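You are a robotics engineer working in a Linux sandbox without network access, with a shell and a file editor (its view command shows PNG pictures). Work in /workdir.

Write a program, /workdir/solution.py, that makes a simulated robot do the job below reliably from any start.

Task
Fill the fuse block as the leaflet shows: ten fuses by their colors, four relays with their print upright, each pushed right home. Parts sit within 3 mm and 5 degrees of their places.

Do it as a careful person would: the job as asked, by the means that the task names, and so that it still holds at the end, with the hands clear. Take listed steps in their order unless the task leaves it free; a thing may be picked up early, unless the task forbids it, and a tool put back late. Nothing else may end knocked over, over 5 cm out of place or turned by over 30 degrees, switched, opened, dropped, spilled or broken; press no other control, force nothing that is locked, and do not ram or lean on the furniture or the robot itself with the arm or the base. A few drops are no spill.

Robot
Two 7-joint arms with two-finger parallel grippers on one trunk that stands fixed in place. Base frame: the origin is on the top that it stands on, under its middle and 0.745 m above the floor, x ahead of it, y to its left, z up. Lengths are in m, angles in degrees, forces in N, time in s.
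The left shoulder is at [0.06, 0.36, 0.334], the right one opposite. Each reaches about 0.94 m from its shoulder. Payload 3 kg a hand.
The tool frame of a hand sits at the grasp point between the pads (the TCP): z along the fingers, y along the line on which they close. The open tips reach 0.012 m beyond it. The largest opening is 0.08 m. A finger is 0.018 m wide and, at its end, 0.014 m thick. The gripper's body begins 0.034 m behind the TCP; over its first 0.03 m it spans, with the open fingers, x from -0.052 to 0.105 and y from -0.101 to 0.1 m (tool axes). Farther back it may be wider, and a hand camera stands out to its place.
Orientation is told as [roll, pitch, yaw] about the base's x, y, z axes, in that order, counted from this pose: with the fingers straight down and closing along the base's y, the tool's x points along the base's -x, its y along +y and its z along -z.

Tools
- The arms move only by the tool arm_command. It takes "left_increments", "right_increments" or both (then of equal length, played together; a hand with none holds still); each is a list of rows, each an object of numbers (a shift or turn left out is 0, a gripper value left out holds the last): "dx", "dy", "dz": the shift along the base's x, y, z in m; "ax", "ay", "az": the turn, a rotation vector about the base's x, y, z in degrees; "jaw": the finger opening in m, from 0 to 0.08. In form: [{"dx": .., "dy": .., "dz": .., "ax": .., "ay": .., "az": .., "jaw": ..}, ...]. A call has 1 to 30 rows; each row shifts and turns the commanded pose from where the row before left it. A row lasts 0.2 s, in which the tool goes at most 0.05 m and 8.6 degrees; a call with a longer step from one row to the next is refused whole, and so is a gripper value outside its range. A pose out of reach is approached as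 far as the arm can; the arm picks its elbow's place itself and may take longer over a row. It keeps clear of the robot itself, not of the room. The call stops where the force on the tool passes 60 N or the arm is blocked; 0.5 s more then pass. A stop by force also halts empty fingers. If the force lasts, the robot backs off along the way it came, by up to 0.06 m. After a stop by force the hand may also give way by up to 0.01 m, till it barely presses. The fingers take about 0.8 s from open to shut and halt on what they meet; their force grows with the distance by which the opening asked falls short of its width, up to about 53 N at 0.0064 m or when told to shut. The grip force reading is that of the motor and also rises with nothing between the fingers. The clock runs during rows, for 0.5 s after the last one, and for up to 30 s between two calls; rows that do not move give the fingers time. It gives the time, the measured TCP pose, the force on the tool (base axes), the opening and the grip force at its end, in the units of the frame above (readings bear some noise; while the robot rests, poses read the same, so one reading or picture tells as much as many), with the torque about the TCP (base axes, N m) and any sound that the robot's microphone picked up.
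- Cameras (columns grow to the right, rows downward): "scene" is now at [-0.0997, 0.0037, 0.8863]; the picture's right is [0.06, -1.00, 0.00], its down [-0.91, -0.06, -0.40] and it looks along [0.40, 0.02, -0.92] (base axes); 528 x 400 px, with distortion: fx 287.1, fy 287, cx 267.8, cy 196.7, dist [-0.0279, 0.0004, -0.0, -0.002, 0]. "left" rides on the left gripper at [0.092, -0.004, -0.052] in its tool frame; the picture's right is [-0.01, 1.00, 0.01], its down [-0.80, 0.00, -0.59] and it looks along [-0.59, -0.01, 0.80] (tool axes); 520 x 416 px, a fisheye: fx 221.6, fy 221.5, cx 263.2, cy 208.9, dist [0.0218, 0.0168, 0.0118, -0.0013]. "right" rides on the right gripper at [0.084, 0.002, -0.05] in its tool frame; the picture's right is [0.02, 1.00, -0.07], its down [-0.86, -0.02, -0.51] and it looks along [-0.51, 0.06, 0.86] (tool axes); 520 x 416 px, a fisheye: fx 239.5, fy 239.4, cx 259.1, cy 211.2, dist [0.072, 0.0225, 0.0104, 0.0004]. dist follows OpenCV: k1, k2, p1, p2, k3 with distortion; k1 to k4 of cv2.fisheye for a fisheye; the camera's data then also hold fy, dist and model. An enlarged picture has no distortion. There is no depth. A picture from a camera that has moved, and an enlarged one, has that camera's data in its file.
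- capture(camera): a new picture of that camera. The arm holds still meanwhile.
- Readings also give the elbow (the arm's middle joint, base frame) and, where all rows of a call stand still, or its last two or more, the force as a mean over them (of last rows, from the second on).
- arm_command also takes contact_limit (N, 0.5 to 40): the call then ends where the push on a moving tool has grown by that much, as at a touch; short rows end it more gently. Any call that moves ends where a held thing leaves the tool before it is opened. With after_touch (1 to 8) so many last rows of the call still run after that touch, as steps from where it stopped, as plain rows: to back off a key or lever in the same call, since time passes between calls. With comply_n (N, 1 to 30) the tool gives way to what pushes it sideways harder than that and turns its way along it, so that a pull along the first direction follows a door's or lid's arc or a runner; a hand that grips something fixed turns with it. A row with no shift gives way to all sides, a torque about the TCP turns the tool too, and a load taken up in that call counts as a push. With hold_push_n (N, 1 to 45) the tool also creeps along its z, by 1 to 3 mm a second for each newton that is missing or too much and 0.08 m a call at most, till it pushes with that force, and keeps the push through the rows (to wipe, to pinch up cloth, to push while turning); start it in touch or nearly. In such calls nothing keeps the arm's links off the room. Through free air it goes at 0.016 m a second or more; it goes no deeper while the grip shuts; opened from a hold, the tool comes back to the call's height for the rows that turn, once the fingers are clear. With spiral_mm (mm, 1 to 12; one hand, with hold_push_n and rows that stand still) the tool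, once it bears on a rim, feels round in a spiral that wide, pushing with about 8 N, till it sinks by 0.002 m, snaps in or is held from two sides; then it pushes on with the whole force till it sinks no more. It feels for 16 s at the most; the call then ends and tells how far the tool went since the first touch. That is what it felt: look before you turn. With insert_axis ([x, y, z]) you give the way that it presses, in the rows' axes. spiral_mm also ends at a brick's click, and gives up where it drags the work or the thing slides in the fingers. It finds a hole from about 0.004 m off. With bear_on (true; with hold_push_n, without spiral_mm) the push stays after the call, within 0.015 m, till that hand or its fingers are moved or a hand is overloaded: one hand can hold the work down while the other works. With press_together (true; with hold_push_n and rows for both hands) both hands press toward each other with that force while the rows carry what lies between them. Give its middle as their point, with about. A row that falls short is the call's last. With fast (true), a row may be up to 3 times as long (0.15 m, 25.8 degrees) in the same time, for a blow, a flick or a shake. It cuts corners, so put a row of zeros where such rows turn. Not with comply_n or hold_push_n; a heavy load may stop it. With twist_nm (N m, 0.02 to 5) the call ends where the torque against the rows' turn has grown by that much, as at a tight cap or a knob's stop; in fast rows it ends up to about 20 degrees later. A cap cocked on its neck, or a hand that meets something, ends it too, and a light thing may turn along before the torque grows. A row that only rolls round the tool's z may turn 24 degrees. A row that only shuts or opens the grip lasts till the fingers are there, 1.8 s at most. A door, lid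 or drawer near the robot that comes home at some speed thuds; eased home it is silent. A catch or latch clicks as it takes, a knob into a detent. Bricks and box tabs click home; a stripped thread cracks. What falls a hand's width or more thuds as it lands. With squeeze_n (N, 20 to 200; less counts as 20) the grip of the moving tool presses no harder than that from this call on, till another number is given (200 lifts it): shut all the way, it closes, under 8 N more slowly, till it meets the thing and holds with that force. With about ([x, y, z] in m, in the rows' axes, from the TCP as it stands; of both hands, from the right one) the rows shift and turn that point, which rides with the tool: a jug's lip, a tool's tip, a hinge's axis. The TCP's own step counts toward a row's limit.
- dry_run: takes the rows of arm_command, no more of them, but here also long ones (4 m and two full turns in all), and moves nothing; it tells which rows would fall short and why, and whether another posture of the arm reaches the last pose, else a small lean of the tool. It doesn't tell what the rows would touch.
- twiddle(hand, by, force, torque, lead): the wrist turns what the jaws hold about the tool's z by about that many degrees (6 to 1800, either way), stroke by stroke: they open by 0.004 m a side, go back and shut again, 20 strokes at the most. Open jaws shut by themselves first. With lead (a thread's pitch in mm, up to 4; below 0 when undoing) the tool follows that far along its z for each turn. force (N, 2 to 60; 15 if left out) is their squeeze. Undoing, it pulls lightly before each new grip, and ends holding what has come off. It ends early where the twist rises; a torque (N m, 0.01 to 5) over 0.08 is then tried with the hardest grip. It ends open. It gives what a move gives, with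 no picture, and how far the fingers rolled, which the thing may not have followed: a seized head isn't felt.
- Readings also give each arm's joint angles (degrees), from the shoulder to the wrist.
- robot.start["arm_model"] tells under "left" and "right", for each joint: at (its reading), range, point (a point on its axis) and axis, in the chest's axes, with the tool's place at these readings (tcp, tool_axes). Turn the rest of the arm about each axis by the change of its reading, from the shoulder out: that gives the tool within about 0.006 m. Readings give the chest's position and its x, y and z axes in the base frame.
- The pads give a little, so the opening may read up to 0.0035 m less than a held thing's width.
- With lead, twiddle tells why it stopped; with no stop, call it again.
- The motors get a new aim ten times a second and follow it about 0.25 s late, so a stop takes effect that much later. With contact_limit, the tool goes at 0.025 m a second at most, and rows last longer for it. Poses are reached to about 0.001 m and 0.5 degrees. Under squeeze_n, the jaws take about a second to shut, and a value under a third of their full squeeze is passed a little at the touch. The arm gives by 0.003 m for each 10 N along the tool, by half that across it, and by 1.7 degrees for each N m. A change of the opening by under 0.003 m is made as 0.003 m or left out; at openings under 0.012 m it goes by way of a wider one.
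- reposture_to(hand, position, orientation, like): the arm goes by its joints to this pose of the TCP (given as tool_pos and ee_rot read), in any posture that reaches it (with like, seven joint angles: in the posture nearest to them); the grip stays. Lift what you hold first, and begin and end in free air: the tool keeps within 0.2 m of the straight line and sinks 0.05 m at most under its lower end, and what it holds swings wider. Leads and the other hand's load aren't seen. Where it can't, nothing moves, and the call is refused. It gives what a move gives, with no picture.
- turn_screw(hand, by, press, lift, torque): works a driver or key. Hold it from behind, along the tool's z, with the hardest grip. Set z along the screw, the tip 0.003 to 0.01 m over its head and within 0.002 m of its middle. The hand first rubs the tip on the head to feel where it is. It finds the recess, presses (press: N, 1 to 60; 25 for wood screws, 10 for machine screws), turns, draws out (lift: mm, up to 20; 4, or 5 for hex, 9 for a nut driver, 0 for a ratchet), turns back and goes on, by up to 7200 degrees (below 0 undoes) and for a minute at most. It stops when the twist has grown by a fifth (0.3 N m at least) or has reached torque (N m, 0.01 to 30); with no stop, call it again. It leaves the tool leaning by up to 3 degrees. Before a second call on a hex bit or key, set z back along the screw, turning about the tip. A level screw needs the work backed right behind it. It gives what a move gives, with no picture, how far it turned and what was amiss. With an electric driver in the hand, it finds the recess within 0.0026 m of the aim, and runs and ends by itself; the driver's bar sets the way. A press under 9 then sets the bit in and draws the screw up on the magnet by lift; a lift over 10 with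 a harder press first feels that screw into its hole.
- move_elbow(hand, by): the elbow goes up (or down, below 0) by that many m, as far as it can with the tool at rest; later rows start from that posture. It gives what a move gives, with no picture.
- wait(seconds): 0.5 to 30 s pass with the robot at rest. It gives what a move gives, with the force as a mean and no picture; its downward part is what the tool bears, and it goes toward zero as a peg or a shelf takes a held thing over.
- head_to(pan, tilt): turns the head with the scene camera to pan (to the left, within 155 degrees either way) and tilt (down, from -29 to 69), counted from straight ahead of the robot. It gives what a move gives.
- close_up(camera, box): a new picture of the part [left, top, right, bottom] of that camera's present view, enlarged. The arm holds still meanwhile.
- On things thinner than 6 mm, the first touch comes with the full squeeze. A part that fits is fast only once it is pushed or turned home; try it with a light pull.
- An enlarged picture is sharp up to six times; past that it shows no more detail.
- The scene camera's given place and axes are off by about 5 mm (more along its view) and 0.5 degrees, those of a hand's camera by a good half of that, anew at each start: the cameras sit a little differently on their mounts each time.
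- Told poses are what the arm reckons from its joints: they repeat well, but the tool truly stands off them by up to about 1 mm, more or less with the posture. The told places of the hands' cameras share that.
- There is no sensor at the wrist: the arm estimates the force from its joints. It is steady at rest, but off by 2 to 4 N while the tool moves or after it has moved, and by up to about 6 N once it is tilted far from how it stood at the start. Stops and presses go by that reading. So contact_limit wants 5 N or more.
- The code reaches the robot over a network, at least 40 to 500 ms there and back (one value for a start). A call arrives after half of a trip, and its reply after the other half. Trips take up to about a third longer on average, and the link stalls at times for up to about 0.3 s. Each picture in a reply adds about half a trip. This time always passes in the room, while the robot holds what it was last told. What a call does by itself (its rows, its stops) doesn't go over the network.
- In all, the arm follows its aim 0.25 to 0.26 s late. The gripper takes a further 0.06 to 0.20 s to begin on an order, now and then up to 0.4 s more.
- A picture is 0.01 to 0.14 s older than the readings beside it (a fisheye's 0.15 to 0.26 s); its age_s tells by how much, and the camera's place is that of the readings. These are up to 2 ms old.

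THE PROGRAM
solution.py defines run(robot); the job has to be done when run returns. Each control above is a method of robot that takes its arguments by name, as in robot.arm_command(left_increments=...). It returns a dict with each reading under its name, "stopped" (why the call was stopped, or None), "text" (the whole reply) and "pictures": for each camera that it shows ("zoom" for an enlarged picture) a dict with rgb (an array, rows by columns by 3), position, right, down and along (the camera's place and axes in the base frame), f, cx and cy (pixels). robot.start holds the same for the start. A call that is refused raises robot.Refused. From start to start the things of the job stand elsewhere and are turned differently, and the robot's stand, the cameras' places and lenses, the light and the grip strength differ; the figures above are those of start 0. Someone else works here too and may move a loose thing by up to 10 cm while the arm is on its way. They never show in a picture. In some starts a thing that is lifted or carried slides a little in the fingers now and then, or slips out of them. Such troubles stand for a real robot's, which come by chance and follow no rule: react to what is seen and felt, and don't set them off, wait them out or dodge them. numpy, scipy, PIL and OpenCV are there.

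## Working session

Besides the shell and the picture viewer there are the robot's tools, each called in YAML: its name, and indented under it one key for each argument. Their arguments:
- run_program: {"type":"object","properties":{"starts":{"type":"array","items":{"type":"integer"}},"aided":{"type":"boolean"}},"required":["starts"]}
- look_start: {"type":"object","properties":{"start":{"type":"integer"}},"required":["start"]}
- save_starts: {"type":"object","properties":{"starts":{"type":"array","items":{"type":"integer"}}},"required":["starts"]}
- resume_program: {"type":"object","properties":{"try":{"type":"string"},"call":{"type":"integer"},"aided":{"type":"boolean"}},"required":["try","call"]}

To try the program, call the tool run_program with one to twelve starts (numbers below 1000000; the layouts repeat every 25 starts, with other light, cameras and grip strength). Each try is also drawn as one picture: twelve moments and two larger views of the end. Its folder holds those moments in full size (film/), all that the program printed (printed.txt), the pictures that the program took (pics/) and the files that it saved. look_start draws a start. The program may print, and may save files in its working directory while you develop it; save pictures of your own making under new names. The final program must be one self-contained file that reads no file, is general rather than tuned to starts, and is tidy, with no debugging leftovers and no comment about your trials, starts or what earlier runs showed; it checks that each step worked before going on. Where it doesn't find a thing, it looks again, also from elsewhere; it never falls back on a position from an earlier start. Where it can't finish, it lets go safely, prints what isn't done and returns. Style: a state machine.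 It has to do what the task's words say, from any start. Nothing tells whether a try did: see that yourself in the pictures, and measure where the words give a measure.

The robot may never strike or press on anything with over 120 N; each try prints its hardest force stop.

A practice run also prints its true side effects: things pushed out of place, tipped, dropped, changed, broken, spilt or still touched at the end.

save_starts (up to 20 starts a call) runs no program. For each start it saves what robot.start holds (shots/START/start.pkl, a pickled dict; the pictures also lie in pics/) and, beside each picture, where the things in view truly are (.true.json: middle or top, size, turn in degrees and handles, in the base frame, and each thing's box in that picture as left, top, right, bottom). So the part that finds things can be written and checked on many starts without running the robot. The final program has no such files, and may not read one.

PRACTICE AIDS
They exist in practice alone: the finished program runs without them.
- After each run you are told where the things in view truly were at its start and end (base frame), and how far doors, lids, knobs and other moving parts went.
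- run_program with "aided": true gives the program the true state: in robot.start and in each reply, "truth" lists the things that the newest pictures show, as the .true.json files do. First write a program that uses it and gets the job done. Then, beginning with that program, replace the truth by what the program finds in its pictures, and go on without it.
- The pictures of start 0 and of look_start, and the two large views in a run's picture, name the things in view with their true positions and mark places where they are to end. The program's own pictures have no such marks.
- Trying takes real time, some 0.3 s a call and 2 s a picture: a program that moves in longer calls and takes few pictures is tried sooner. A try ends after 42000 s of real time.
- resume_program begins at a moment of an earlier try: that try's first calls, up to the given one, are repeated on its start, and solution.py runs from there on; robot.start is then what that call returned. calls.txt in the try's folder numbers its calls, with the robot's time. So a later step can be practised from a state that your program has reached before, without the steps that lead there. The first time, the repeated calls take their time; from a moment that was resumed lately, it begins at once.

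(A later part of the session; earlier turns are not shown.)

```bash
cd /workdir && cat dev/src/a_geom.py dev/src/b_arm.py dev/src/d_rig.py
```

```text
import itertools
from contextlib import contextmanager, suppress
from dataclasses import dataclass, replace
from enum import Enum, auto

import cv2
import numpy as np
from scipy import ndimage
from scipy.optimize import least_squares, linear_sum_assignment
from scipy.spatial.transform import Rotation

MM = 0.001
HANDS = ("left", "right")
OTHER = {"left": "right", "right": "left"}
SIDE = {"left": 1.0, "right": -1.0}
EX, EY, UP = np.eye(3)
FINGERS_DOWN = np.diag([-1.0, 1.0, -1.0])


# ---------------------------------------------------------------- geometry

def unit(v):
    v = np.asarray(v, float)
    return v / np.maximum(np.linalg.norm(v, axis=-1, keepdims=True), 1e-12)


def turn(axis, degrees):
    return Rotation.from_rotvec(np.asarray(axis, float) * degrees, degrees=True).as_matrix()


def rotvec(R):
    return Rotation.from_matrix(R).as_rotvec(degrees=True)


def heading(v):
    return float(np.degrees(np.arctan2(v[1], v[0])))


def grid(*axes):
    return np.stack(np.meshgrid(*axes, indexing="ij"), -1).reshape(-1, len(axes)).astype(float)


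class Pose:
    """A place p and axes R (as columns). a @ b chains poses, a(points) carries points."""

    def __init__(self, p=(0, 0, 0), R=None):
        self.p = np.array(p, float)
        self.R = np.eye(3) if R is None else np.array(R, float)

    def __matmul__(self, other):
        return Pose(self(other.p), self.R @ other.R)

    def __call__(self, points):
        return np.asarray(points, float) @ self.R.T + self.p

    def inverse(self):
        return Pose(-self.p @ self.R, self.R.T)

    def shifted(self, by):
        return Pose(self.p + by, self.R)

    def backed(self, by):
        return self.shifted(-by * self.R[:, 2])

    def toward(self, other, share):
        return Pose(self.p + share * (other.p - self.p), turn(rotvec(other.R @ self.R.T), share) @ self.R)

    def gap(self, other):
        """Distance in metres and angle in degrees to another pose."""
        return np.linalg.norm(other.p - self.p), np.linalg.norm(rotvec(other.R @ self.R.T))


def hand_axes(yaw, pitch=0.0, roll=0.0):
    return Rotation.from_euler("xyz", [roll, pitch, yaw], degrees=True).as_matrix() @ FINGERS_DOWN


# ---------------------------------------------------------------- model of an arm

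class Chain:
    """Kinematics of one arm, and balls that cover its links."""

    def __init__(self, model, chest):
        self.at = np.array(model["at"], float)
        self.low, self.high = np.array(model["range"], float).T
        self.point = chest(model["point"])
        self.axis = unit(model["axis"]) @ chest.R.T
        axes = Rotation.from_matrix(np.array(model["tool_axes"]).T).as_matrix()
        self.tool = chest @ Pose(model["tcp"], axes)
        self.skew = np.cross(np.eye(3)[None], self.axis[:, None])
        self.link, self.centre, self.radius = (np.array(column) for column in zip(*self._balls()))

    def _balls(self):
        P, A = self.point, self.axis
        upper = unit(P[2] - P[1])
        fore = A[4] * np.sign(A[4] @ (P[4] - P[3]))
        for z in np.arange(0.03, P[0][2] - 0.03, 0.04):
            yield 0, [P[0][0], P[0][1], z], 0.075 if z < 0.05 else 0.064
        for s in (-0.065, 0.0, 0.065):
            yield 2, P[1] + s * A[1], 0.066
        for s in (0.07, 0.13, 0.19, 0.25):
            yield 3, P[1] + s * upper, 0.066
        for s in (-0.055, 0.0, 0.055):
            yield 4, P[3] + s * A[3], 0.062
        for s in (0.32, 0.27, 0.22):
            yield 5, P[4] - s * fore, 0.062
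        for s, out in ((0.16, 0.05), (0.11, 0.07), (0.055, 0.075), (0.0, 0.075)):
            yield 5, P[4] - s * fore + out * A[5], 0.05
        yield 6, P[4], 0.056
        for z in (-0.24, -0.2, -0.16, -0.125):
            yield 7, self.tool([0, 0, z]), 0.048
        for y, z in itertools.product(np.linspace(-0.08, 0.08, 7), (-0.054, -0.085, -0.115)):
            yield 7, self.tool([0, y, z]), 0.026
        for x, z, r in ((0.094, -0.067, 0.022), (0.06, -0.08, 0.015), (-0.036, -0.062, 0.024)):
            yield 7, self.tool([x, 0, z]), r
        for y, z in itertools.product((-0.032, 0.0, 0.032), (-0.022, 0.0)):
            yield 7, self.tool([0, y, z]), 0.014

    def _links(self, q):
        """Each link's turn and shift away from the model's posture, for postures q (n, 7)."""
        angle = np.radians(q - self.at)[..., None, None]
        local = np.eye(3) + np.sin(angle) * self.skew + (1 - np.cos(angle)) * (self.skew @ self.skew)
        R = np.empty((len(q), 8, 3, 3))
        t = np.zeros((len(q), 8, 3))
        R[:, 0] = np.eye(3)
        for j in range(7):
            R[:, j + 1] = R[:, j] @ local[:, j]
            t[:, j + 1] = t[:, j] + (R[:, j] - R[:, j + 1]) @ self.point[j]
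        return R, t

    def tools(self, q):
        R, t = self._links(np.atleast_2d(q))
        return R[:, 7] @ self.tool.p + t[:, 7], R[:, 7] @ self.tool.R

    def balls(self, q):
        R, t = self._links(np.atleast_2d(q))
        return np.einsum("nbij,bj->nbi", R[:, self.link], self.centre) + t[:, self.link]

    def solve(self, p, R, q, straight=False):
        """Move postures q till the tool is at places p with axes R. Returns them and which got there.

        On the way the joints are eased off their limits, unless it is to be like the robot's own straight moves."""
        steps, stride, easing = (20, 5, 0.0) if straight else (45, 20, 0.2)
        q = np.array(q, float)
        low, high = self.low + JOINT_MARGIN[0], self.high - JOINT_MARGIN[1]
        for step in range(steps + 1):
            turns, shifts = self._links(q)
            tip = turns[:, 7] @ self.tool.p + shifts[:, 7]
            twist = Rotation.from_matrix(R @ (turns[:, 7] @ self.tool.R).transpose(0, 2, 1)).as_rotvec()
            miss = np.hstack([p - tip, 0.25 * twist])
            there = np.linalg.norm(miss, axis=1) < 0.5 * MM
            if step == steps or (straight and there.all()):
                return q, there
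            axis = np.einsum("njab,jb->nja", turns[:, :7], self.axis)
            point = np.einsum("njab,jb->nja", turns[:, :7], self.point) + shifts[:, :7]
            J = np.concatenate([np.cross(axis, tip[:, None] - point), 0.25 * axis], -1)
            ease = np.clip(low + 20 - q, 0, None) - np.clip(q - high + 20, 0, None)
            ease = np.radians(ease) * easing * (step < steps - 6)
            free = J * np.clip(np.minimum(q - low, high - q) / (2 if straight else 8), 0.02, 1)[..., None]
            rest = miss - np.einsum("nja,nj->na", J, ease)
            pull = np.linalg.solve(J.transpose(0, 2, 1) @ free + 2e-5 * np.eye(6), rest[..., None])
            dq = np.degrees((free @ pull)[..., 0] + ease)
            q = np.clip(q + dq * np.minimum(1, stride / (abs(dq).max(1, keepdims=True) + 1e-9)), low, high)

    def seeds(self, p):
        """Postures with the elbow and the wrist turned various ways, roughly facing p."""
        sense = np.sign(self.axis[0][2])
        facing = self.at[0] + sense * (heading(p - self.point[0]) - heading(self.axis[1]) + 90)
        usual = [[facing + swing, lean, -swing, 130, 0, 50, roll]
                 for swing, lean in ((0, 0), (55, -25), (-55, -25), (55, 25), (-55, 25), (110, -25), (-110, -25))
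                 for roll in (-150, -45, 60)]
        # Only with the forearm rolled over can the hand point straight down close to the arm's own foot.
        rolled = [[facing, 10, 0, 150, over, -20, roll] for over in (-145, 145) for roll in (-130, 40)]
        return np.array(usual + rolled)

    def own_gap(self, balls):
        """Least distance between links of this arm that can meet. The robot keeps its wrist farther from its shoulder."""
        link = self.link
        gaps = [ball_gap(balls[:, a], self.radius[a], balls[:, b], self.radius[b]) - more
                for a, b, more in ((link == 0, link >= 5, 0), (link == 2, link == 6, 0.04), (link <= 3, link == 7, 0))]
        return np.min(gaps, 0)


JOINT_MARGIN = np.array([[6, 6, 6, 34, 6, 2.5, 8], [6, 6, 6, 2.5, 6, 8, 8]], float)


def ball_gap(a, ra, b, rb):
    square = (a ** 2).sum(-1)[..., None] + (b ** 2).sum(-1)[..., None, :] - 2 * a @ np.swapaxes(b, -1, -2)
    return (np.sqrt(np.maximum(square, 0)) - ra[:, None] - rb).min((-1, -2))


@dataclass
class Box:
    pose: Pose
    half: np.ndarray

    def distance(self, points):
        out = abs(self.pose.inverse()(points)) - self.half
        return np.linalg.norm(np.maximum(out, 0), axis=-1) + np.minimum(out.max(-1), 0)

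    def hides(self, points, eye):
        """Whether the box lies between each point and the eye."""
        start = self.pose.inverse()(points)
        ray = self.pose.inverse()(eye) - start + 1e-12
        ends = np.array([(-self.half - start) / ray, (self.half - start) / ray])
        return np.maximum(ends.min(0).max(-1), 0) < np.minimum(ends.max(0).min(-1), 1)

    def corners(self):
        return self.pose(grid(*[(-1, 1)] * 3) * self.half)


def box_gaps(poses, pieces, boxes):
    """For a body made of boxes (pieces), at each of some poses: at least this far it is from the other boxes."""
    R = np.array([pose.R for pose in poses])
    middles = np.array([pose([piece.pose.p for piece in pieces]) for pose in poses])
    halves = np.array([piece.half for piece in pieces])
    gaps = np.full(len(poses), 0.05)
    for box in boxes:
        near = np.flatnonzero((box.distance(middles) - np.linalg.norm(halves, axis=1)).min(1) < gaps)
        own = R[near].transpose(0, 2, 1)
        crossed = unit(np.cross(own[:, :, None], box.pose.R.T) + 1e-9).reshape(-1, 9, 3)
        axes = np.hstack([own, np.broadcast_to(box.pose.R.T, own.shape), crossed])
        apart = abs(axes @ (middles[near] - box.pose.p).transpose(0, 2, 1))
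        apart -= abs(axes @ R[near]) @ halves.T + abs(axes @ box.pose.R) @ box.half[:, None]
        gaps[near] = np.minimum(gaps[near], apart.max(1).min(1))
    return gaps


def drum(x, y, radius, top):
    half = np.array([radius, radius * np.tan(np.radians(15)), top / 2 + 0.01])
    return [Box(Pose([x, y, top - half[2]], turn(UP, yaw)), half) for yaw in range(0, 180, 30)]


# The camera mast with its bar and foot, and the room kept round the arms' feet, with their plates.
TRUNK = [Box(Pose([-0.06, 0, 0.55], turn(EY, -8)), np.array([0.045, 0.038, 0.45])),
         Box(Pose([-0.02, 0, 0.05]), np.array([0.086, 0.023, 0.06])),
         *drum(0, 0, 0.052, 0.075),
         *(box for y in (0.36, -0.36) for box in drum(0.06, y, 0.1, 0.09) + drum(0.06, y, 0.086, 0.2)),
         *(Box(Pose([0.03, y, -0.02]), np.array([0.125, 0.092, 0.02])) for y in (0.36, -0.36))]


class Trouble(Exception):
    """A step did not work out."""


class NoWay(Trouble):
    """A move can't be made, and wasn't."""


# ---------------------------------------------------------------- the robot

PARKED = {hand: Pose([0.3, 0.62 * SIDE[hand], 0.36], hand_axes(0)) for hand in HANDS}


def rows_between(start, target, step, jaw=None):
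    distance, angle = start.gap(target)
    count = int(np.clip(np.ceil(max(distance / step, angle / 7)), 1, 30))
    change = np.r_[target.p - start.p, rotvec(target.R @ start.R.T)] / count
    row = dict(zip(("dx", "dy", "dz", "ax", "ay", "az"), change.tolist()))
    if jaw is not None:
        row["jaw"] = float(jaw)
    return [row] * count


class Rig:
    """Moves the arms clear of each other and of the known obstacles, and takes pictures."""

    def __init__(self, robot):
        self.robot = robot
        self.now = start = robot.start
        chest = Pose(start["chest position"], np.array(start["chest axes"]).T)
        self.chain = {h: Chain(start["arm_model"][h], chest) for h in HANDS}
        self.mount = {h: Mount(start["pictures"][h], self.pose(h)) for h in HANDS}
        self.aim = {h: self.pose(h) for h in HANDS}
        self.obstacles = list(TRUNK)
        self.floor = 0.1
        self.snaps = 0
        self.dead_ends = {h: [] for h in HANDS}
        self.trail = {h: [] for h in HANDS}
        self.random = np.random.default_rng(0)
        self.parked = {h: self.postures(h, [[PARKED[h]]])[0][1] for h in HANDS}

    def call(self, name, **arguments):
        try:
            reply = getattr(self.robot, name)(**arguments)
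        except self.robot.Refused as refusal:
            raise NoWay(f"{name} was refused: {refusal}") from refusal
        if "left_tool_pos" in reply:
            self.now = reply
        self.snaps += any(line.startswith("heard") and ("snap" in line or "click" in line) for line in reply["text"].splitlines())
        return reply

    def pose(self, hand):
        roll, pitch, yaw = self.now[hand + "_ee_rot"]
        return Pose(self.now[hand + "_tool_pos"], hand_axes(yaw, pitch, roll))

    def joints(self, hand):
        return np.array(self.now[hand + "_joint angles"], float)

    def opening(self, hand):
        return self.now[hand + "_opening"]

    def capture(self, hand):
        return Picture(self.call("capture", camera=hand)["pictures"][hand], self.mount[hand])

    def zoom(self, hand, points):
        """An enlarged picture that holds these points."""
        mount = self.mount[hand]
        size = np.array(mount.lens.rgb.shape[1::-1])
        uv = mount.lens.pixels(points, self.pose(hand) @ mount.told @ mount.error)
        low = np.clip(uv.min(0), 0, size - 24)
        high = np.clip(uv.max(0), low + 24, size)
        reply = self.call("close_up", camera=hand, box=[int(v) for v in (*low, *high)])
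        return Picture(reply["pictures"]["zoom"], mount)

    def slide(self, hand, target, step=0.03, jaw=None, **options):
        """Move the tool in a straight line, by step a row."""
        reply = self.call("arm_command", **{hand + "_increments": rows_between(self.aim[hand], target, step, jaw)}, **options)
        distance, angle = self.pose(hand).gap(target)
        arrived = not reply["stopped"] and "hold_push_n" not in options and distance < 4 * MM and angle < 2
        self.aim[hand] = target if arrived else self.pose(hand)
        return arrived

    def move(self, hand, target, step=0.03, jaw=None):
        """Slide the tool, and see that it arrives."""
        for _ in range(2):
            if self.slide(hand, target, step, jaw):
                return
            if self.now["stopped"]:
                raise Trouble(self.now["stopped"])
        raise NoWay(f"the {hand} hand falls short")

    def jaw(self, hand, width, squeeze=200):
        self.call("arm_command", **{hand + "_increments": [{"jaw": float(width)}, {}]}, squeeze_n=squeeze)

    def push(self, hand):
        """Press down till a part snaps home or the push is firm, and ease off.

        The arm flexes sideways under the push, which would jam the part, so each step gives way to that load."""
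        rest, load, snaps = np.array(self.now[hand + "_ft_force"]) * [1, 1, 0], np.zeros(3), self.snaps
        for _ in range(22):
            step = np.r_[0.2 * load[:2], -2] * MM
            reply = self.call("arm_command", **{hand + "_increments": rows_between(Pose(), Pose(step), 1) + [{}, {}]})
            self.aim[hand] = self.pose(hand) if reply["stopped"] else self.aim[hand].shifted(step)
            load = reply[hand + "_ft_force"] - rest
            if reply["stopped"] or self.snaps > snaps or load[2] > 50:
                break
        self.slide(hand, self.pose(hand), 5 * MM)

    def clearance(self, hand, q, floor, other=None, travelling=True):
        """For postures q: the least distance to the obstacles, the other arm and, for the hand, the height floor.

        When it isn't travelling, the gripper may be near things: the planner checks that with a finer model."""
        chain, mate = self.chain[hand], self.chain[OTHER[hand]]
        balls = chain.balls(q)
        moving = chain.link >= 3
        coarse = moving & (travelling | (chain.radius > 0.04))
        mate_balls = mate.balls(self.joints(OTHER[hand]) if other is None else other)
        mate_radius = mate.radius + 0.06 * (mate.link == 2) + (0.06 if travelling else 0.025) * (mate.link == 0)
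        lowest = np.where(chain.link == 7, floor, max(floor, self.floor - 0.04)) + chain.radius
        gaps = [chain.own_gap(balls) - (0.03 if travelling else 0.015),
                ball_gap(balls[:, moving], chain.radius[moving], mate_balls, mate_radius),
                (balls[:, moving, 2] - lowest[moving]).min(1)]
        gaps += [(box.distance(balls[:, coarse]) - chain.radius[coarse]).min(1) for box in self.obstacles]
        return np.min(gaps, 0)

    def postures(self, hand, routes, other=None, floor=-1.0):
        """For each route (a few poses in a row) the cost and the best posture at its first pose; cost inf if none."""
        chain = self.chain[hand]
        seeds = np.array([np.vstack([self.joints(hand), chain.seeds(route[-1].p)]) for route in routes])
        owner = np.repeat(np.arange(len(routes)), seeds.shape[1])
        q = seeds.reshape(-1, 7)
        cost = np.zeros(len(q))
        for leg in range(-1, -len(routes[0]) - 1, -1):
            before = q
            q, good = chain.solve(np.array([r[leg].p for r in routes])[owner],
                                  np.array([r[leg].R for r in routes])[owner], q, straight=leg < -1)
            travelling = leg == -len(routes[0])
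            if travelling:
                good &= (q[:, 3] < 160) | (q[:, 2] > -60)
            swing = abs(q - before).max(1) * (leg < -1)
            good &= swing < 75
            q, owner, cost, swing = q[good], owner[good], cost[good], swing[good]
            if not len(q):
                break
            gap = self.clearance(hand, q, floor, other, travelling)
            room = np.minimum(q - chain.low - JOINT_MARGIN[0], chain.high - JOINT_MARGIN[1] - q)
            strain = (np.clip(1 - room / 20, 0, 1) ** 2).sum(1) + 2 * np.clip(1 - gap / 0.04, 0, 1) ** 2
            strain += (np.maximum(swing - 20, 0) / 40) ** 2
            cost = np.maximum(cost, np.where(gap > 0.008, strain, np.inf))
        cost = cost + (q[:, 2] / 110) ** 2 + (q[:, 4] / 170) ** 2 + abs(q - self.joints(hand)).max(1, initial=0) / 400
        cost = cost + sum(5.0 * (abs(q - posture).max(1) < 20) for posture in self.dead_ends[hand])
        best = [(np.inf, None)] * len(routes)
        for index in np.argsort(-cost):
            if np.isfinite(cost[index]):
                best[owner[index]] = (float(cost[index]), q[index])
        return best

    def path(self, hand, goal):
        """Postures from the present one to goal, with clear straight lines between them; at need back the way it came."""
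        chain, start = self.chain[hand], self.joints(hand)
        ends = np.minimum(self.clearance(hand, np.array([start, goal]), self.floor - 0.015), 0.015) - 0.003

        def clear(way):
            q = np.vstack([np.linspace(a, b, int(abs(b - a).max() / 2.5) + 2) for a, b in zip(way, way[1:])])
            need = np.minimum(ends[0] + abs(q - start).max(1) / 4000, ends[1] + abs(q - goal).max(1) / 4000)
            return (self.clearance(hand, q, self.floor - 0.015) > np.minimum(need, 0.012)).all()

        if clear([start, goal]):
            return [start, goal]
        for spread, shares in itertools.product((8, 16, 30, 50), ([0.5], [0.2, 0.8])):
            middle = start + np.array(shares)[:, None] * (goal - start)
            vias = np.clip(middle + self.random.normal(0, spread, (150, len(shares), 7)),
                           chain.low + JOINT_MARGIN[0], chain.high - JOINT_MARGIN[1])
            gap = self.clearance(hand, vias.reshape(-1, 7), self.floor).reshape(150, -1).min(1)
            stray = np.linalg.norm(chain.tools(vias.reshape(-1, 7))[0].reshape(150, -1, 3) - chain.tools(middle)[0], axis=-1).max(1)
            for index in np.argsort(0.15 * stray - np.minimum(gap, 0.06))[:25]:
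                if gap[index] > 0.012 and stray[index] < 0.35 and clear([start, *vias[index], goal]):
                    return [start, *vias[index], goal]
        back = self.trail[hand][::-1]
        for count, via in enumerate(back, 1):
            if clear([via, goal]) and clear([start, *back[:count]]):
                return [start, *back[:count], goal]
        raise NoWay(f"the {hand} arm has no clear way")

    def leg(self, hand, a, b, end=None):
        """Go from posture a to b, in halves unless the way is short and nearly straight. end is the tool's exact pose at b."""
        tips, axes = self.chain[hand].tools(np.linspace(a, b, 11))
        end = end or Pose(tips[-1], axes[-1])
        bulge = np.linalg.norm(tips - np.linspace(tips[0], tips[-1], 11), axis=1).max()
        swing = abs(b - a).max()
        if swing < 120 and bulge < 0.12 and tips[:, 2].min() > min(tips[0, 2], tips[-1, 2]) - 0.03:
            with suppress(NoWay):
                return self.reposture(hand, end, b)
            if swing < 15:
                self.move(hand, end)
                if abs(self.joints(hand) - b).max() > 15:
                    raise NoWay(f"the {hand} arm strays from its way")
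                return
        self.leg(hand, a, (a + b) / 2)
        self.leg(hand, (a + b) / 2, b, end)

    def reposture(self, hand, pose, posture):
        angles, before = Rotation.from_matrix(pose.R @ FINGERS_DOWN).as_euler("xyz", degrees=True), self.joints(hand)
        reply = self.call("reposture_to", hand=hand, position=pose.p.tolist(), orientation=angles.tolist(),
                          like=posture.tolist())
        self.trail[hand] = self.trail[hand][-30:] + [before]
        distance, angle = self.pose(hand).gap(pose)
        if reply["stopped"] or distance > 6 * MM or angle > 3:
            self.aim[hand] = self.pose(hand)
            raise Trouble(f"the {hand} arm stopped on its way: {reply['stopped']}")
        self.aim[hand] = pose

    def travel(self, hand, target, posture=None):
        """Go to a pose through free air, by the joints."""
        if posture is None:
            posture = self.postures(hand, [[target]])[0][1]
        if posture is None:
            raise NoWay(f"the {hand} arm can't reach its place")
        way = self.path(hand, posture)
        for a, b in zip(way, way[1:]):
            self.leg(hand, a, b, target if b is posture else None)

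    def approach(self, hand, route, posture):
        """Travel to the start of a route, in a posture from which the robot itself expects to get along it and back."""
        poses = route + route[-2::-1]
        there_and_back = [row for a, b in zip(poses, poses[1:]) for row in rows_between(a, b, 0.05)]
        for _ in range(3):
            self.travel(hand, route[0], posture)
            if "fall short" not in self.call("dry_run", **{hand + "_increments": there_and_back})["text"]:
                return
            self.dead_ends[hand].append(posture)
            posture = self.postures(hand, [route])[0][1]
            if posture is None:
                break
        raise NoWay(f"the {hand} arm would fall short")

    def park(self, hand):
        if self.pose(hand).gap(PARKED[hand])[0] > 0.01:
            self.travel(hand, PARKED[hand], self.parked[hand])

    def view(self, hand, eye, target, yaw):
        """Bring a hand's camera to eye, or as near as the arm allows, and point it at target."""
        home = unit((self.chain[hand].point[0] - eye) * [1, 1, 0])
        options = grid((0, 1, 2, 3, 4, -1, -2), (0, 1, 2), (0, 1, -1))
        poses = [self.mount[hand].tool_for(eye + 0.06 * (back * home + rise * UP), target, yaw + 25 * twist)
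                 for back, rise, twist in options]
        detour = abs(options).sum(1)
        order, choices = np.argsort(detour, kind="stable"), []
        for batch, enough in zip(np.split(order, [1, 6, 18]), (1.5, 2.5, 3.5, np.inf)):
            found = self.postures(hand, [[poses[i]] for i in batch], floor=self.floor - 0.03)
            choices += [(cost + detour[i], i, posture) for i, (cost, posture) in zip(batch, found)]
            choices.sort(key=lambda choice: choice[0])
            while choices and choices[0][0] < enough:
                _, index, posture = choices.pop(0)
                try:
                    return self.travel(hand, poses[index], posture)
                except NoWay:
                    pass
        raise NoWay(f"the {hand} camera can't get a view")
```

```bash
cd /workdir && cat dev/src/h_plan.py
```

```text
@dataclass(eq=False)
class Part:
    shape: Shape
    pose: Pose
    score: float
    colour: np.ndarray
    print_read: bool = False


def precedence(score, shape):
    """Which of two fits at one place counts. The top of a relay alone looks much like a fuse."""
    return score + 0.1 * (shape.name == "relay")


class Scene:
    """What is known of the things on the table."""

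    def __init__(self, block, sheets):
        self.block, self.sheets = block, sheets
        self.shapes = {"fuse": fuse_shape(block.scale), "relay": relay_shape(block.scale)}
        self.seats, self.parts, self.racks, self.bulky, self.clutter, self.misses = [], [], [], [], [], []
        self.spots, self.foreseeing = None, False
        # The hands meet beside the block, so that a part that slips doesn't fall among the seated ones.
        y = block.pose.p[1]
        self.meeting = np.array([0.35, np.clip(y - np.copysign(0.25, y), -0.13, 0.13), 0.17])

    @contextmanager
    def filled_up(self):
        """Within this, the block takes up the room that it will once it is full."""
        self.foreseeing = True
        yield
        self.foreseeing = False

    def home(self, seat):
        """The pose of a part that is right home in a seat."""
        place = self.block.at(SEATS[seat.kind][seat.number])
        return Pose(place + self.shapes[seat.kind].half[2] * UP, self.block.pose.R)

    def add(self, part):
        """Note a part that was seen, unless a better fit is known at its place."""
        rivals = [other for other in self.parts if part and other.pose.gap(part.pose)[0] < 0.014]
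        if part and all(precedence(part.score, part.shape) > precedence(other.score, other.shape) for other in rivals):
            self.parts = [other for other in self.parts if other not in rivals] + [part]

    def remove(self, part):
        self.parts = [other for other in self.parts if other is not part]

    def doubt(self, part):
        """It grows as a part's fit gets poorer, and with each time that nothing was got at its place."""
        return max(0, 0.6 - part.score + 0.1 * sum(np.linalg.norm(part.pose.p - miss) < 0.01 for miss in self.misses))

    def sure(self, part):
        return self.doubt(part) < 0.125

    def matches(self):
        """For each empty seat the loose part of its colour, as far as there is one."""
        seats = [seat for seat in self.seats if not seat.filled]
        gaps = np.array([[colour_gap(seat.colour, part.colour) + 9 * (seat.kind != part.shape.name) for part in self.parts]
                         for seat in seats]).reshape(len(seats), len(self.parts))
        doubt = np.array([self.doubt(part) for part in self.parts])
        costs = np.where((gaps < 0.6) & (doubt < 0.45), gaps + doubt, 9)
        return {seats[i]: self.parts[j] for i, j in zip(*linear_sum_assignment(costs)) if costs[i, j] < 9}

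    def complete(self, surely=False):
        """Whether a part is known for each empty seat."""
        known = [part for part in self.matches().values() if not surely or self.sure(part)]
        return len(known) == sum(not seat.filled for seat in self.seats)

    def seat_for(self, part):
        return next((seat for seat, match in self.matches().items() if match is part), None)

    def solids(self):
        """Boxes for all that has a known shape, but for the loose parts."""
        seated = [Box(self.home(seat), self.shapes[seat.kind].half) for seat in self.seats if seat.filled or self.foreseeing]
        return TRUNK + [sheet.box for sheet in self.sheets] + self.block.boxes + self.racks + self.bulky + seated

    def free(self, point):
        """Whether a loose part could have its middle there."""
        return min(box.distance(point) for box in self.solids()) > 2 * MM

    def screens(self, centre):
        """The boxes that may hide something at centre."""
        return [Box(box.pose, box.half - MM) for box in self.solids()[len(TRUNK):] if 0 < box.distance(centre) < 0.07]

    def loose(self, without=None):
        return [box for part in self.parts if part is not without for box in part.shape.boxes(part.pose)]

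    def obstacles(self, without=None):
        return self.solids() + self.clutter + self.loose(without)

    def room(self, tools, opening, without=None):
        """How far a hand at each of these poses is from the table and all things on it."""
        table, hand = [Box(Pose([0, 0, self.block.table - 0.1]), np.array([2, 2, 0.1]))], hand_boxes(opening)
        return np.min([box_gaps(tools, hand, self.obstacles(without)), box_gaps(tools, hand[6:], table),
                       box_gaps(tools, hand[:6], table) + 4 * MM], 0)


# ---------------------------------------------------------------- grips
# A grip is the tool's pose in the frame of the part that it holds.

TIP, PAD_BACK, PAD_HALF = 12.3 * MM, 6 * MM, 9 * MM
TRAVEL_HEIGHT = 0.1
GIVE = 0.014  # how far the arm gives under a firm push


def hand_boxes(opening):
    """Six boxes for the fingers, then those for the rest of the hand, in the tool's frame."""
    inner = opening / 2 / MM
    spans = [((-wide, wide), (side * inner, side * (inner + thick)), along) for side in (1, -1)
             for wide, thick, along in ((9, 14.5, (-6, 12.3)), (10, 20, (-13, -6)), (11, 27, (-34, -13)))]
    spans += [((-24, 24), (-103, 103), (-130, -32)), ((-54, -24), (-20, 20), (-85, -43)),
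              ((73, 103), (-25, 25), (-90, -47)), ((103, 115), (-25, 25), (-90, -58)),
              ((24, 73), (-20, 20), (-95, -65)),
              ((-46, 46), (-46, 46), (-250, -105))]
    return [Box(Pose(ends.mean(1)), np.ptp(ends, axis=1) / 2) for ends in np.array(spans) * MM]


def pad_reach(R, direction):
    """How far the pads of a tool with axes R reach beyond the TCP in a direction."""
    across, _, along = direction @ R
    return PAD_HALF * abs(across) + max(TIP * along, -PAD_BACK * along)


def above(tool):
    """The pose straight above at which the whole hand is at travelling height."""
    lowest = min(tool(box.corners())[:, 2].min() for box in hand_boxes(0.04))
    return tool.shifted(UP * max(TRAVEL_HEIGHT + 0.012 - lowest, 0))


def entry(hand, tool):
    """Where travel ends on the way to a pose: above it, but aside from the mast and the arms' feet."""
    pose = above(tool)
    for y, keep in ((0, 0.19), (0.36 * SIDE[hand], 0.26), (-0.36 * SIDE[hand], 0.28)):
        away = (pose.p - [0.06 * bool(y), y, 0]) * [1, 1, 0]
        pose = pose.shifted(unit(away) * max(keep - np.linalg.norm(away), 0))
    return pose


def grip_width(shape, grip):
    return abs(grip.R[:, 1]).round() @ (2 * (shape.half - grip.p * UP))


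def free_top(shape, grip):
    """How much of the body's top end the pads leave free."""
    return shape.half[2] - grip.p[2] - pad_reach(grip.R, UP)


def grip_use(shape, grip, spare=0.0):
    """What a grip is good for, with so much to spare: to insert the part, to give it to the other hand, or only to move it."""
    camera, closing, along = grip.R[2]
    if along < -0.8 and shape.half[2] + grip.p[2] - pad_reach(grip.R, -UP) > 3 * MM + spare:
        return "insert"
    if abs(closing) < 0.3 and along > -0.17 and camera < 0.17 and free_top(shape, grip) > 8 * MM + spare:
        return "give"
    return "move"


def grips(shape, pose):
    """The ways to take a resting part from above, as (cost, grip)."""
    axes, plumb = np.eye(3), abs(pose.R[2]).argmax()
    down = -axes[plumb] * np.sign(pose.R[2, plumb])
    deepest = min(2 * shape.half[plumb] - 1.8 * MM, (17 if plumb == 2 else 21) * MM)
    depths = [deepest] + [depth for depth in (14 * MM, 8 * MM) if depth < deepest]
    pad = grid(np.arange(-8.5, 9), [0], np.arange(-5.2, 12)) * MM
    for closing, side in itertools.permutations({0, 1, 2} - {plumb}):
        if shape.name == "fuse" and closing == 0:
            continue
        for flip, pitch, depth in itertools.product((1, -1), (0, 12, -12, 27, -27, 42), depths):
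            y = flip * axes[closing]
            R = turn(y, pitch) @ np.stack([np.cross(y, down), y, down], 1)
            if closing == 2:
                shifts = [(1.2, -UP * shape.pin_length / 2)] if depth == deepest else []
            elif side == 2:
                shifts = [(0.0, 0 * UP), (0.4, 6 * MM * UP), (0.0, UP * (shape.half[2] - 13.4 * MM - pad_reach(R, UP)))]
            else:
                shifts = [(0.4 * abs(way), 6 * MM * way * axes[side]) for way in (0, 1, -1)]
            for cost, shift in shifts:
                grip = Pose(shift + down * (depth - shape.half[plumb] - pad_reach(R, down)), R)
                covered = (abs(grip(pad)) < shape.half).all(1).sum()
                if covered > 35:
                    yield cost + abs(pitch) / 30 + 30 / covered, grip


def taking_grip(shape, giving):
    """The grip from the top with which the other hand takes a part over."""
    y = -giving.R[:, 1].round()
    depth = min(free_top(shape, giving) - 2.5 * MM, 13 * MM)
    return Pose(UP * (shape.half[2] - depth + TIP), np.stack([np.cross(UP, y), y, -UP], 1))


def ways_down(shape, grip):
    """For laying a held part down: its axes as it is let go, and as it then comes to rest."""
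    ways = []
    for pitch in range(-25, 45, 5):
        held = hand_axes(0, pitch) @ grip.R.T
        plumb = held[:, 0 if shape.name == "fuse" else (abs(held[2]) - [0, 0, held[2, 2] < 0]).argmax()]
        fall = Rotation.align_vectors(UP, plumb * np.sign(plumb[2] + 1e-9))[0]
        ways.append((fall.magnitude() + abs(pitch) / 1000, held, fall.as_matrix() @ held))
    tilt, held, resting = min(ways, key=lambda way: way[0])
    return (resting if tilt < 0.12 else held), resting


# ---------------------------------------------------------------- planning

@dataclass
class Plan:
    """A hand's job at the table: the tool's pose, the posture above it, and what else that job needs."""
    cost: float
    hand: str = None
    tool: Pose = None
    posture: np.ndarray = None
    opening: float = 0.0
    grip: Pose = None
    goal: Pose = None
    shift: tuple = (0.0, 0.0, 0.0)
    job: str = "fit"

    def __bool__(self):
        return bool(np.isfinite(self.cost))

    def route(self):
        return [entry(self.hand, self.tool), above(self.tool), self.tool, self.tool.shifted(self.shift)]


def cheapest(plans):
    return min(plans, key=lambda plan: plan.cost, default=Plan(np.inf))


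class Planner:
    def __init__(self, rig, scene):
        self.rig, self.scene = rig, scene
        self.failed = []
        self.insert_costs = {}

    def forget(self):
        self.failed.clear()
        self.insert_costs.clear()

    def reachable(self, plans, most=10):
        """Of the cheapest plans for each hand, those that its arm can do, with their postures."""
        for plan in plans:
            gaps = [plan.tool.gap(old.tool) for old in self.failed if old.hand == plan.hand]
            plan.cost += 3 * sum(distance < 0.015 and angle < 20 for distance, angle in gaps)
        good = []
        for hand in HANDS:
            own = sorted((plan for plan in plans if plan and plan.hand == hand), key=lambda plan: plan.cost)
            own = [plan for plan in own if np.linalg.norm(plan.tool.p - self.rig.chain[hand].point[0]) < 0.92][:most]
            routes = [plan.route() for plan in own]
            for plan, (cost, posture) in zip(own, own and self.rig.postures(hand, routes, self.rig.parked[OTHER[hand]])):
                plan.cost, plan.posture = plan.cost + cost, posture
            good += [plan for plan in own if plan]
        return good

    def insertion(self, hand, grip, seat, part):
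        shape = part.shape
        goals = [self.scene.home(seat) @ Pose(R=turn(UP, half)) for half in ((0, 180) if seat.kind == "fuse" else (0,))]
        opening = grip_width(shape, grip) + 6 * MM
        room = self.scene.room([goal @ grip for goal in goals], opening, part)
        return cheapest(self.reachable([Plan(0.0, hand, goal @ grip, opening=opening, goal=goal, shift=-GIVE * UP)
                                        for goal, gap in zip(goals, room) if gap > MM]))

    def meeting(self, giver, shape, grip):
        """Plans for the giving and the taking hand to meet in a V."""
        rig, taker = self.rig, OTHER[giver]
        lean = 45 + np.degrees(np.arcsin(np.clip(grip.R[2, 2], -1, 1))) / 2
        best = (np.inf,)
        for shift in sorted(grid((0, 0.06), (0, -0.05, 0.05, -0.1, 0.1), (0, 0.07)), key=np.linalg.norm):
            detour = 20 * np.linalg.norm(shift)
            if best[0] < detour + 3:
                break
            taking = Pose(self.scene.meeting + shift, hand_axes(-90 * SIDE[taker], -lean))
            giving = taking @ taking_grip(shape, grip).inverse() @ grip
            cost, posture = rig.postures(giver, [[giving, giving.backed(0.09)]])[0]
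            if posture is not None:
                more, other = rig.postures(taker, [[taking.backed(0.09), taking.backed(0.04)]], posture)[0]
                if cost + more + detour < best[0]:
                    best = cost + more + detour, Plan(cost, giver, giving, posture), Plan(more, taker, taking, other)
        if not np.isfinite(best[0]):
            raise NoWay("the hands have no room to meet")
        return best[1:]

    def pressing(self, seat):
        top = self.scene.home(seat).shifted(UP * (self.scene.shapes[seat.kind].half[2] + TIP))
        yaws = range(0, 360, 180 if seat.kind == "fuse" else 90)
        return cheapest(self.reachable([Plan(0.0, hand, top @ Pose(R=hand_axes(yaw)), shift=-GIVE * UP) for hand in HANDS for yaw in yaws]))

    def onward_cost(self, hand, grip, seat, part):
        """The cost of getting the part into its seat from this grip. A relay can be stood down and taken anew."""
        handed = grip_use(part.shape, grip) == "give"
        if handed:
            hand, grip = OTHER[hand], taking_grip(part.shape, grip)
        key = (hand, seat, *grip.R.round(2).ravel(), *grip.p.round(3))
        if key not in self.insert_costs:
            self.insert_costs[key] = self.insertion(hand, grip, seat, part).cost
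        return min(0.6 * self.insert_costs[key], 6.0 if handed and seat.kind == "relay" else np.inf)

    def pick(self, part, pose, seat=None):
        """How to take a part that rests at pose: so that it can go on to seat or, without one, anyhow."""
        options = [(cost, grip) for cost, grip in grips(part.shape, pose)
                   if not seat or grip_use(part.shape, grip, 2.5 * MM) != "move"]
        plans = []
        for width, group in itertools.groupby(options, lambda option: grip_width(part.shape, option[1])):
            group = list(group)
            tools = [pose @ grip for _, grip in group]
            slacks = np.array([6, 4, 2.5]) * MM
            margins = np.array([np.minimum(self.scene.room(tools, width + 2 * slack, part), slack - MM) for slack in slacks])
            for (cost, grip), tool, margin, slack in zip(group, tools, margins.max(0), slacks[margins.argmax(0)]):
                if margin > 0.7 * MM:
                    cost += max(0, 1.6 - margin / (2.5 * MM))
                    plans += [Plan(cost, hand, tool, opening=width + 2 * slack, grip=grip) for hand in HANDS]
        plans.sort(key=lambda plan: plan.cost)
        # Only so much of the onward cost counts as could be saved if the part lay better.
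        plain = sorted(options, key=lambda option: option[0])[:8] if seat else []
        least = min(filter(np.isfinite, (self.onward_cost(hand, grip, seat, part) for hand in HANDS for _, grip in plain)), default=0)
        for first in range(0, len(plans), 16):
            batch = plans[first:first + 16]
            for plan in batch if seat else ():
                plan.cost += max(0, self.onward_cost(plan.hand, plan.grip, seat, part) - least)
            if best := cheapest(self.reachable(batch)):
                return best
        return Plan(np.inf)

    def laying(self, hand, grip, part, seat):
        """Where and how to lay the held part down so that it can best be taken again."""
        spots = self.scene.spots
        room = np.min([box.distance(spots) for box in self.scene.obstacles(part)], 0)
        to_sheets = np.min([sheet.box.distance(spots) for sheet in self.scene.sheets], 0)
        costs = (np.linalg.norm(spots - self.rig.pose(hand).p, axis=1) + 1.5 * np.linalg.norm(spots - self.scene.meeting, axis=1)
                 + 15 * np.clip(0.065 - room, 0, 1) + 8 * np.clip(0.13 - to_sheets, 0, 1) + np.where(room > 0.035, 0, np.inf))
        held, resting = ways_down(part.shape, grip)
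        opening = grip_width(part.shape, grip) + 10 * MM
        fingers = np.vstack([box.corners() for box in hand_boxes(opening)])
        lowest = min(part.shape.lowest(Pose(R=held)), (Pose(R=held) @ grip)(fingers)[:, 2].min() - MM)
        best = Plan(np.inf)
        for looked in range(20):
            if best.cost < 3 + 0.5 * looked or not np.isfinite(costs).any():
                break
            cost, spot = costs.min(), np.r_[spots[costs.argmin()][:2], self.scene.block.table]
            costs[np.linalg.norm(spots - spot, axis=1) < 0.06] = np.inf
            plans = [Plan(cost, hand, Pose(spot - lowest * UP, yaw @ held) @ grip, opening=opening,
                          goal=Pose(spot - part.shape.lowest(Pose(R=resting)) * UP, yaw @ resting))
                     for yaw in turn(UP, np.arange(0, 360, 30)[:, None])]
            clear = self.scene.room([plan.tool for plan in plans], opening, part) > 4 * MM
            for plan in self.reachable(list(itertools.compress(plans, clear)), 12):
                if plan.cost < best.cost:
                    with self.scene.filled_up():
                        plan.cost += min(self.pick(part, plan.goal, seat).cost, 20)
                    best = cheapest([best, plan])
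        return best

    def fitting_tools(self, part, opening, place, low, high):
        """Tool poses place(*values) that have room, for values within bounds. In a tight place the search closes in on them."""
        random = self.rig.random
        tried = random.uniform(low, high, (2500, len(low)))
        for _ in range(5):
            tools = [place(*values) for values in tried]
            room = self.scene.room(tools, opening, part)
            if (room > 0.5 * MM).sum() >= 150:
                break
            best = tried[np.argsort(-np.minimum(room, MM))[:250]]
            tried = np.clip(random.normal(np.tile(best, (10, 1)), 3), low, high)
        return list(itertools.compress(tools, room > 0.5 * MM))[:150]

    def holds_for_drag(self, part):
        """The ways to get hold of a part just to draw it along: pinched at any angle, under both fingertips or under one."""
        shape, pose = part.shape, part.pose
        rise = abs(pose.R[2]).round() @ shape.half
        top = pose.p + UP * rise
        middle = top - pose.R[:, 2] * [1, 1, 0] * shape.pin_length / 2
        width = 2 * np.hypot(shape.half[1], shape.half[2] + shape.pin_length / 2) + 5 * MM

        def pinched(yaw, pitch, depth):
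            R = hand_axes(yaw, pitch)
            return Pose(middle + UP * (pad_reach(R, -UP) - depth * MM) - 7 * MM * R[:, 2] * [1, 1, 0], R)

        def under_tips(yaw, pitch, roll, aside=0.0, half=0.012):
            R = hand_axes(yaw, pitch, roll - np.clip(roll, -5, 5))
            low = np.clip(10 * R[2, :2], -1, 1)
            return Pose(top + R @ [low[0] * PAD_HALF, np.sign(roll) * aside + low[1] * half, -TIP], R)

        def under_one_tip(*angles):
            return under_tips(*angles, 0.047, 5 * MM)

        tippy = rise / (3 * MM)
        for opening, place, (least, most), cost in ((width, pinched, (7, rise / MM + 3), 0.0), (0.0, under_tips, (-33, 33), tippy),
                                                    (0.08, under_one_tip, (-25, 25), tippy + 1)):
            tools = self.fitting_tools(part, opening, place, (-10, -35, least), (370, 55, most))
            plans = [Plan(cost + 2 * abs(tool.R[2, :2]).sum(), hand, tool, opening=opening, job="wipe" if cost else "pinch")
                     for hand in HANDS for tool in tools]
            yield opening, self.reachable(plans, len(tools))

    def drag(self, part, seat):
        """How to draw a part out of a tight place."""
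        pieces, others = part.shape.boxes(Pose()), self.scene.obstacles(part)
        best = Plan(np.inf)
        for (opening, starts), length in itertools.product(self.holds_for_drag(part), (0.025, 0.05, 0.1)):
            tracks = [np.arange(0, length + MM, 5 * MM)[:, None] * way for way in turn(UP, np.arange(0, 360, 7.5)[:, None]) @ EX]
            gaps = [box_gaps([part.pose.shifted(shift) for shift in track], pieces, others) for track in tracks]
            tracks = [track for track, gap in zip(tracks, gaps) if gap.min() > min(gap[0], 2 * MM) - MM and starts]
            for track in tracks[::1 + len(tracks) // 10]:
                room = np.min([self.scene.room([start.tool.shifted(shift) for start in starts], opening, part)
                               for shift in track[::2]], 0)
                plans = [replace(start, cost=start.cost + 20 * length + max(0, 1 - gap / (5 * MM)), shift=track[-1])
                         for start, gap in zip(starts, room) if gap > 0.5 * MM]
                if cheapest(plans).cost + 1 < best.cost and (plan := cheapest(self.reachable(plans, 4))):
                    plan.goal = part.pose.shifted(plan.shift)
                    with self.scene.filled_up():
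                        plan.cost += min(self.lift(part, plan.goal, seat).cost, 20 - 50 * length)
                    best = cheapest([best, plan])
        return best

    def lift(self, part, pose, seat):
        """How to take a part: for its seat if that goes well, else only to lay it down better."""
        plan = self.pick(part, pose, seat) if seat else Plan(np.inf)
        if plan.cost < 3:
            return plan
        moving, detour = self.pick(part, pose), 2.5 + (4 * seat.layings if seat else 0)
        return plan if plan.cost < moving.cost + detour else replace(moving, cost=moving.cost + 2.5, job="move")

    def cramped(self, part):
        """Whether a part lies so near the block that it will be hard to get once that is full."""
        if self.scene.block.boxes[0].distance(part.pose.p) > 0.1:
            return False
        with self.scene.filled_up():
            return self.pick(part, part.pose).cost > 5.5

    def fetch(self, wanted, seat):
        """The next thing to do to get at a part, and the part to do it with: itself, or one that is in its way."""
        for part in sorted(self.scene.parts, key=lambda part: part.pose.gap(wanted.pose)[0]):
            if part.pose.gap(wanted.pose)[0] < 0.1:
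                plan = self.lift(part, part.pose, seat if part is wanted else None)
                if plan.cost > 8:
                    plan = cheapest([plan, self.drag(part, self.scene.seat_for(part))])
                if plan:
                    return part, plan
        return wanted, Plan(np.inf)
```

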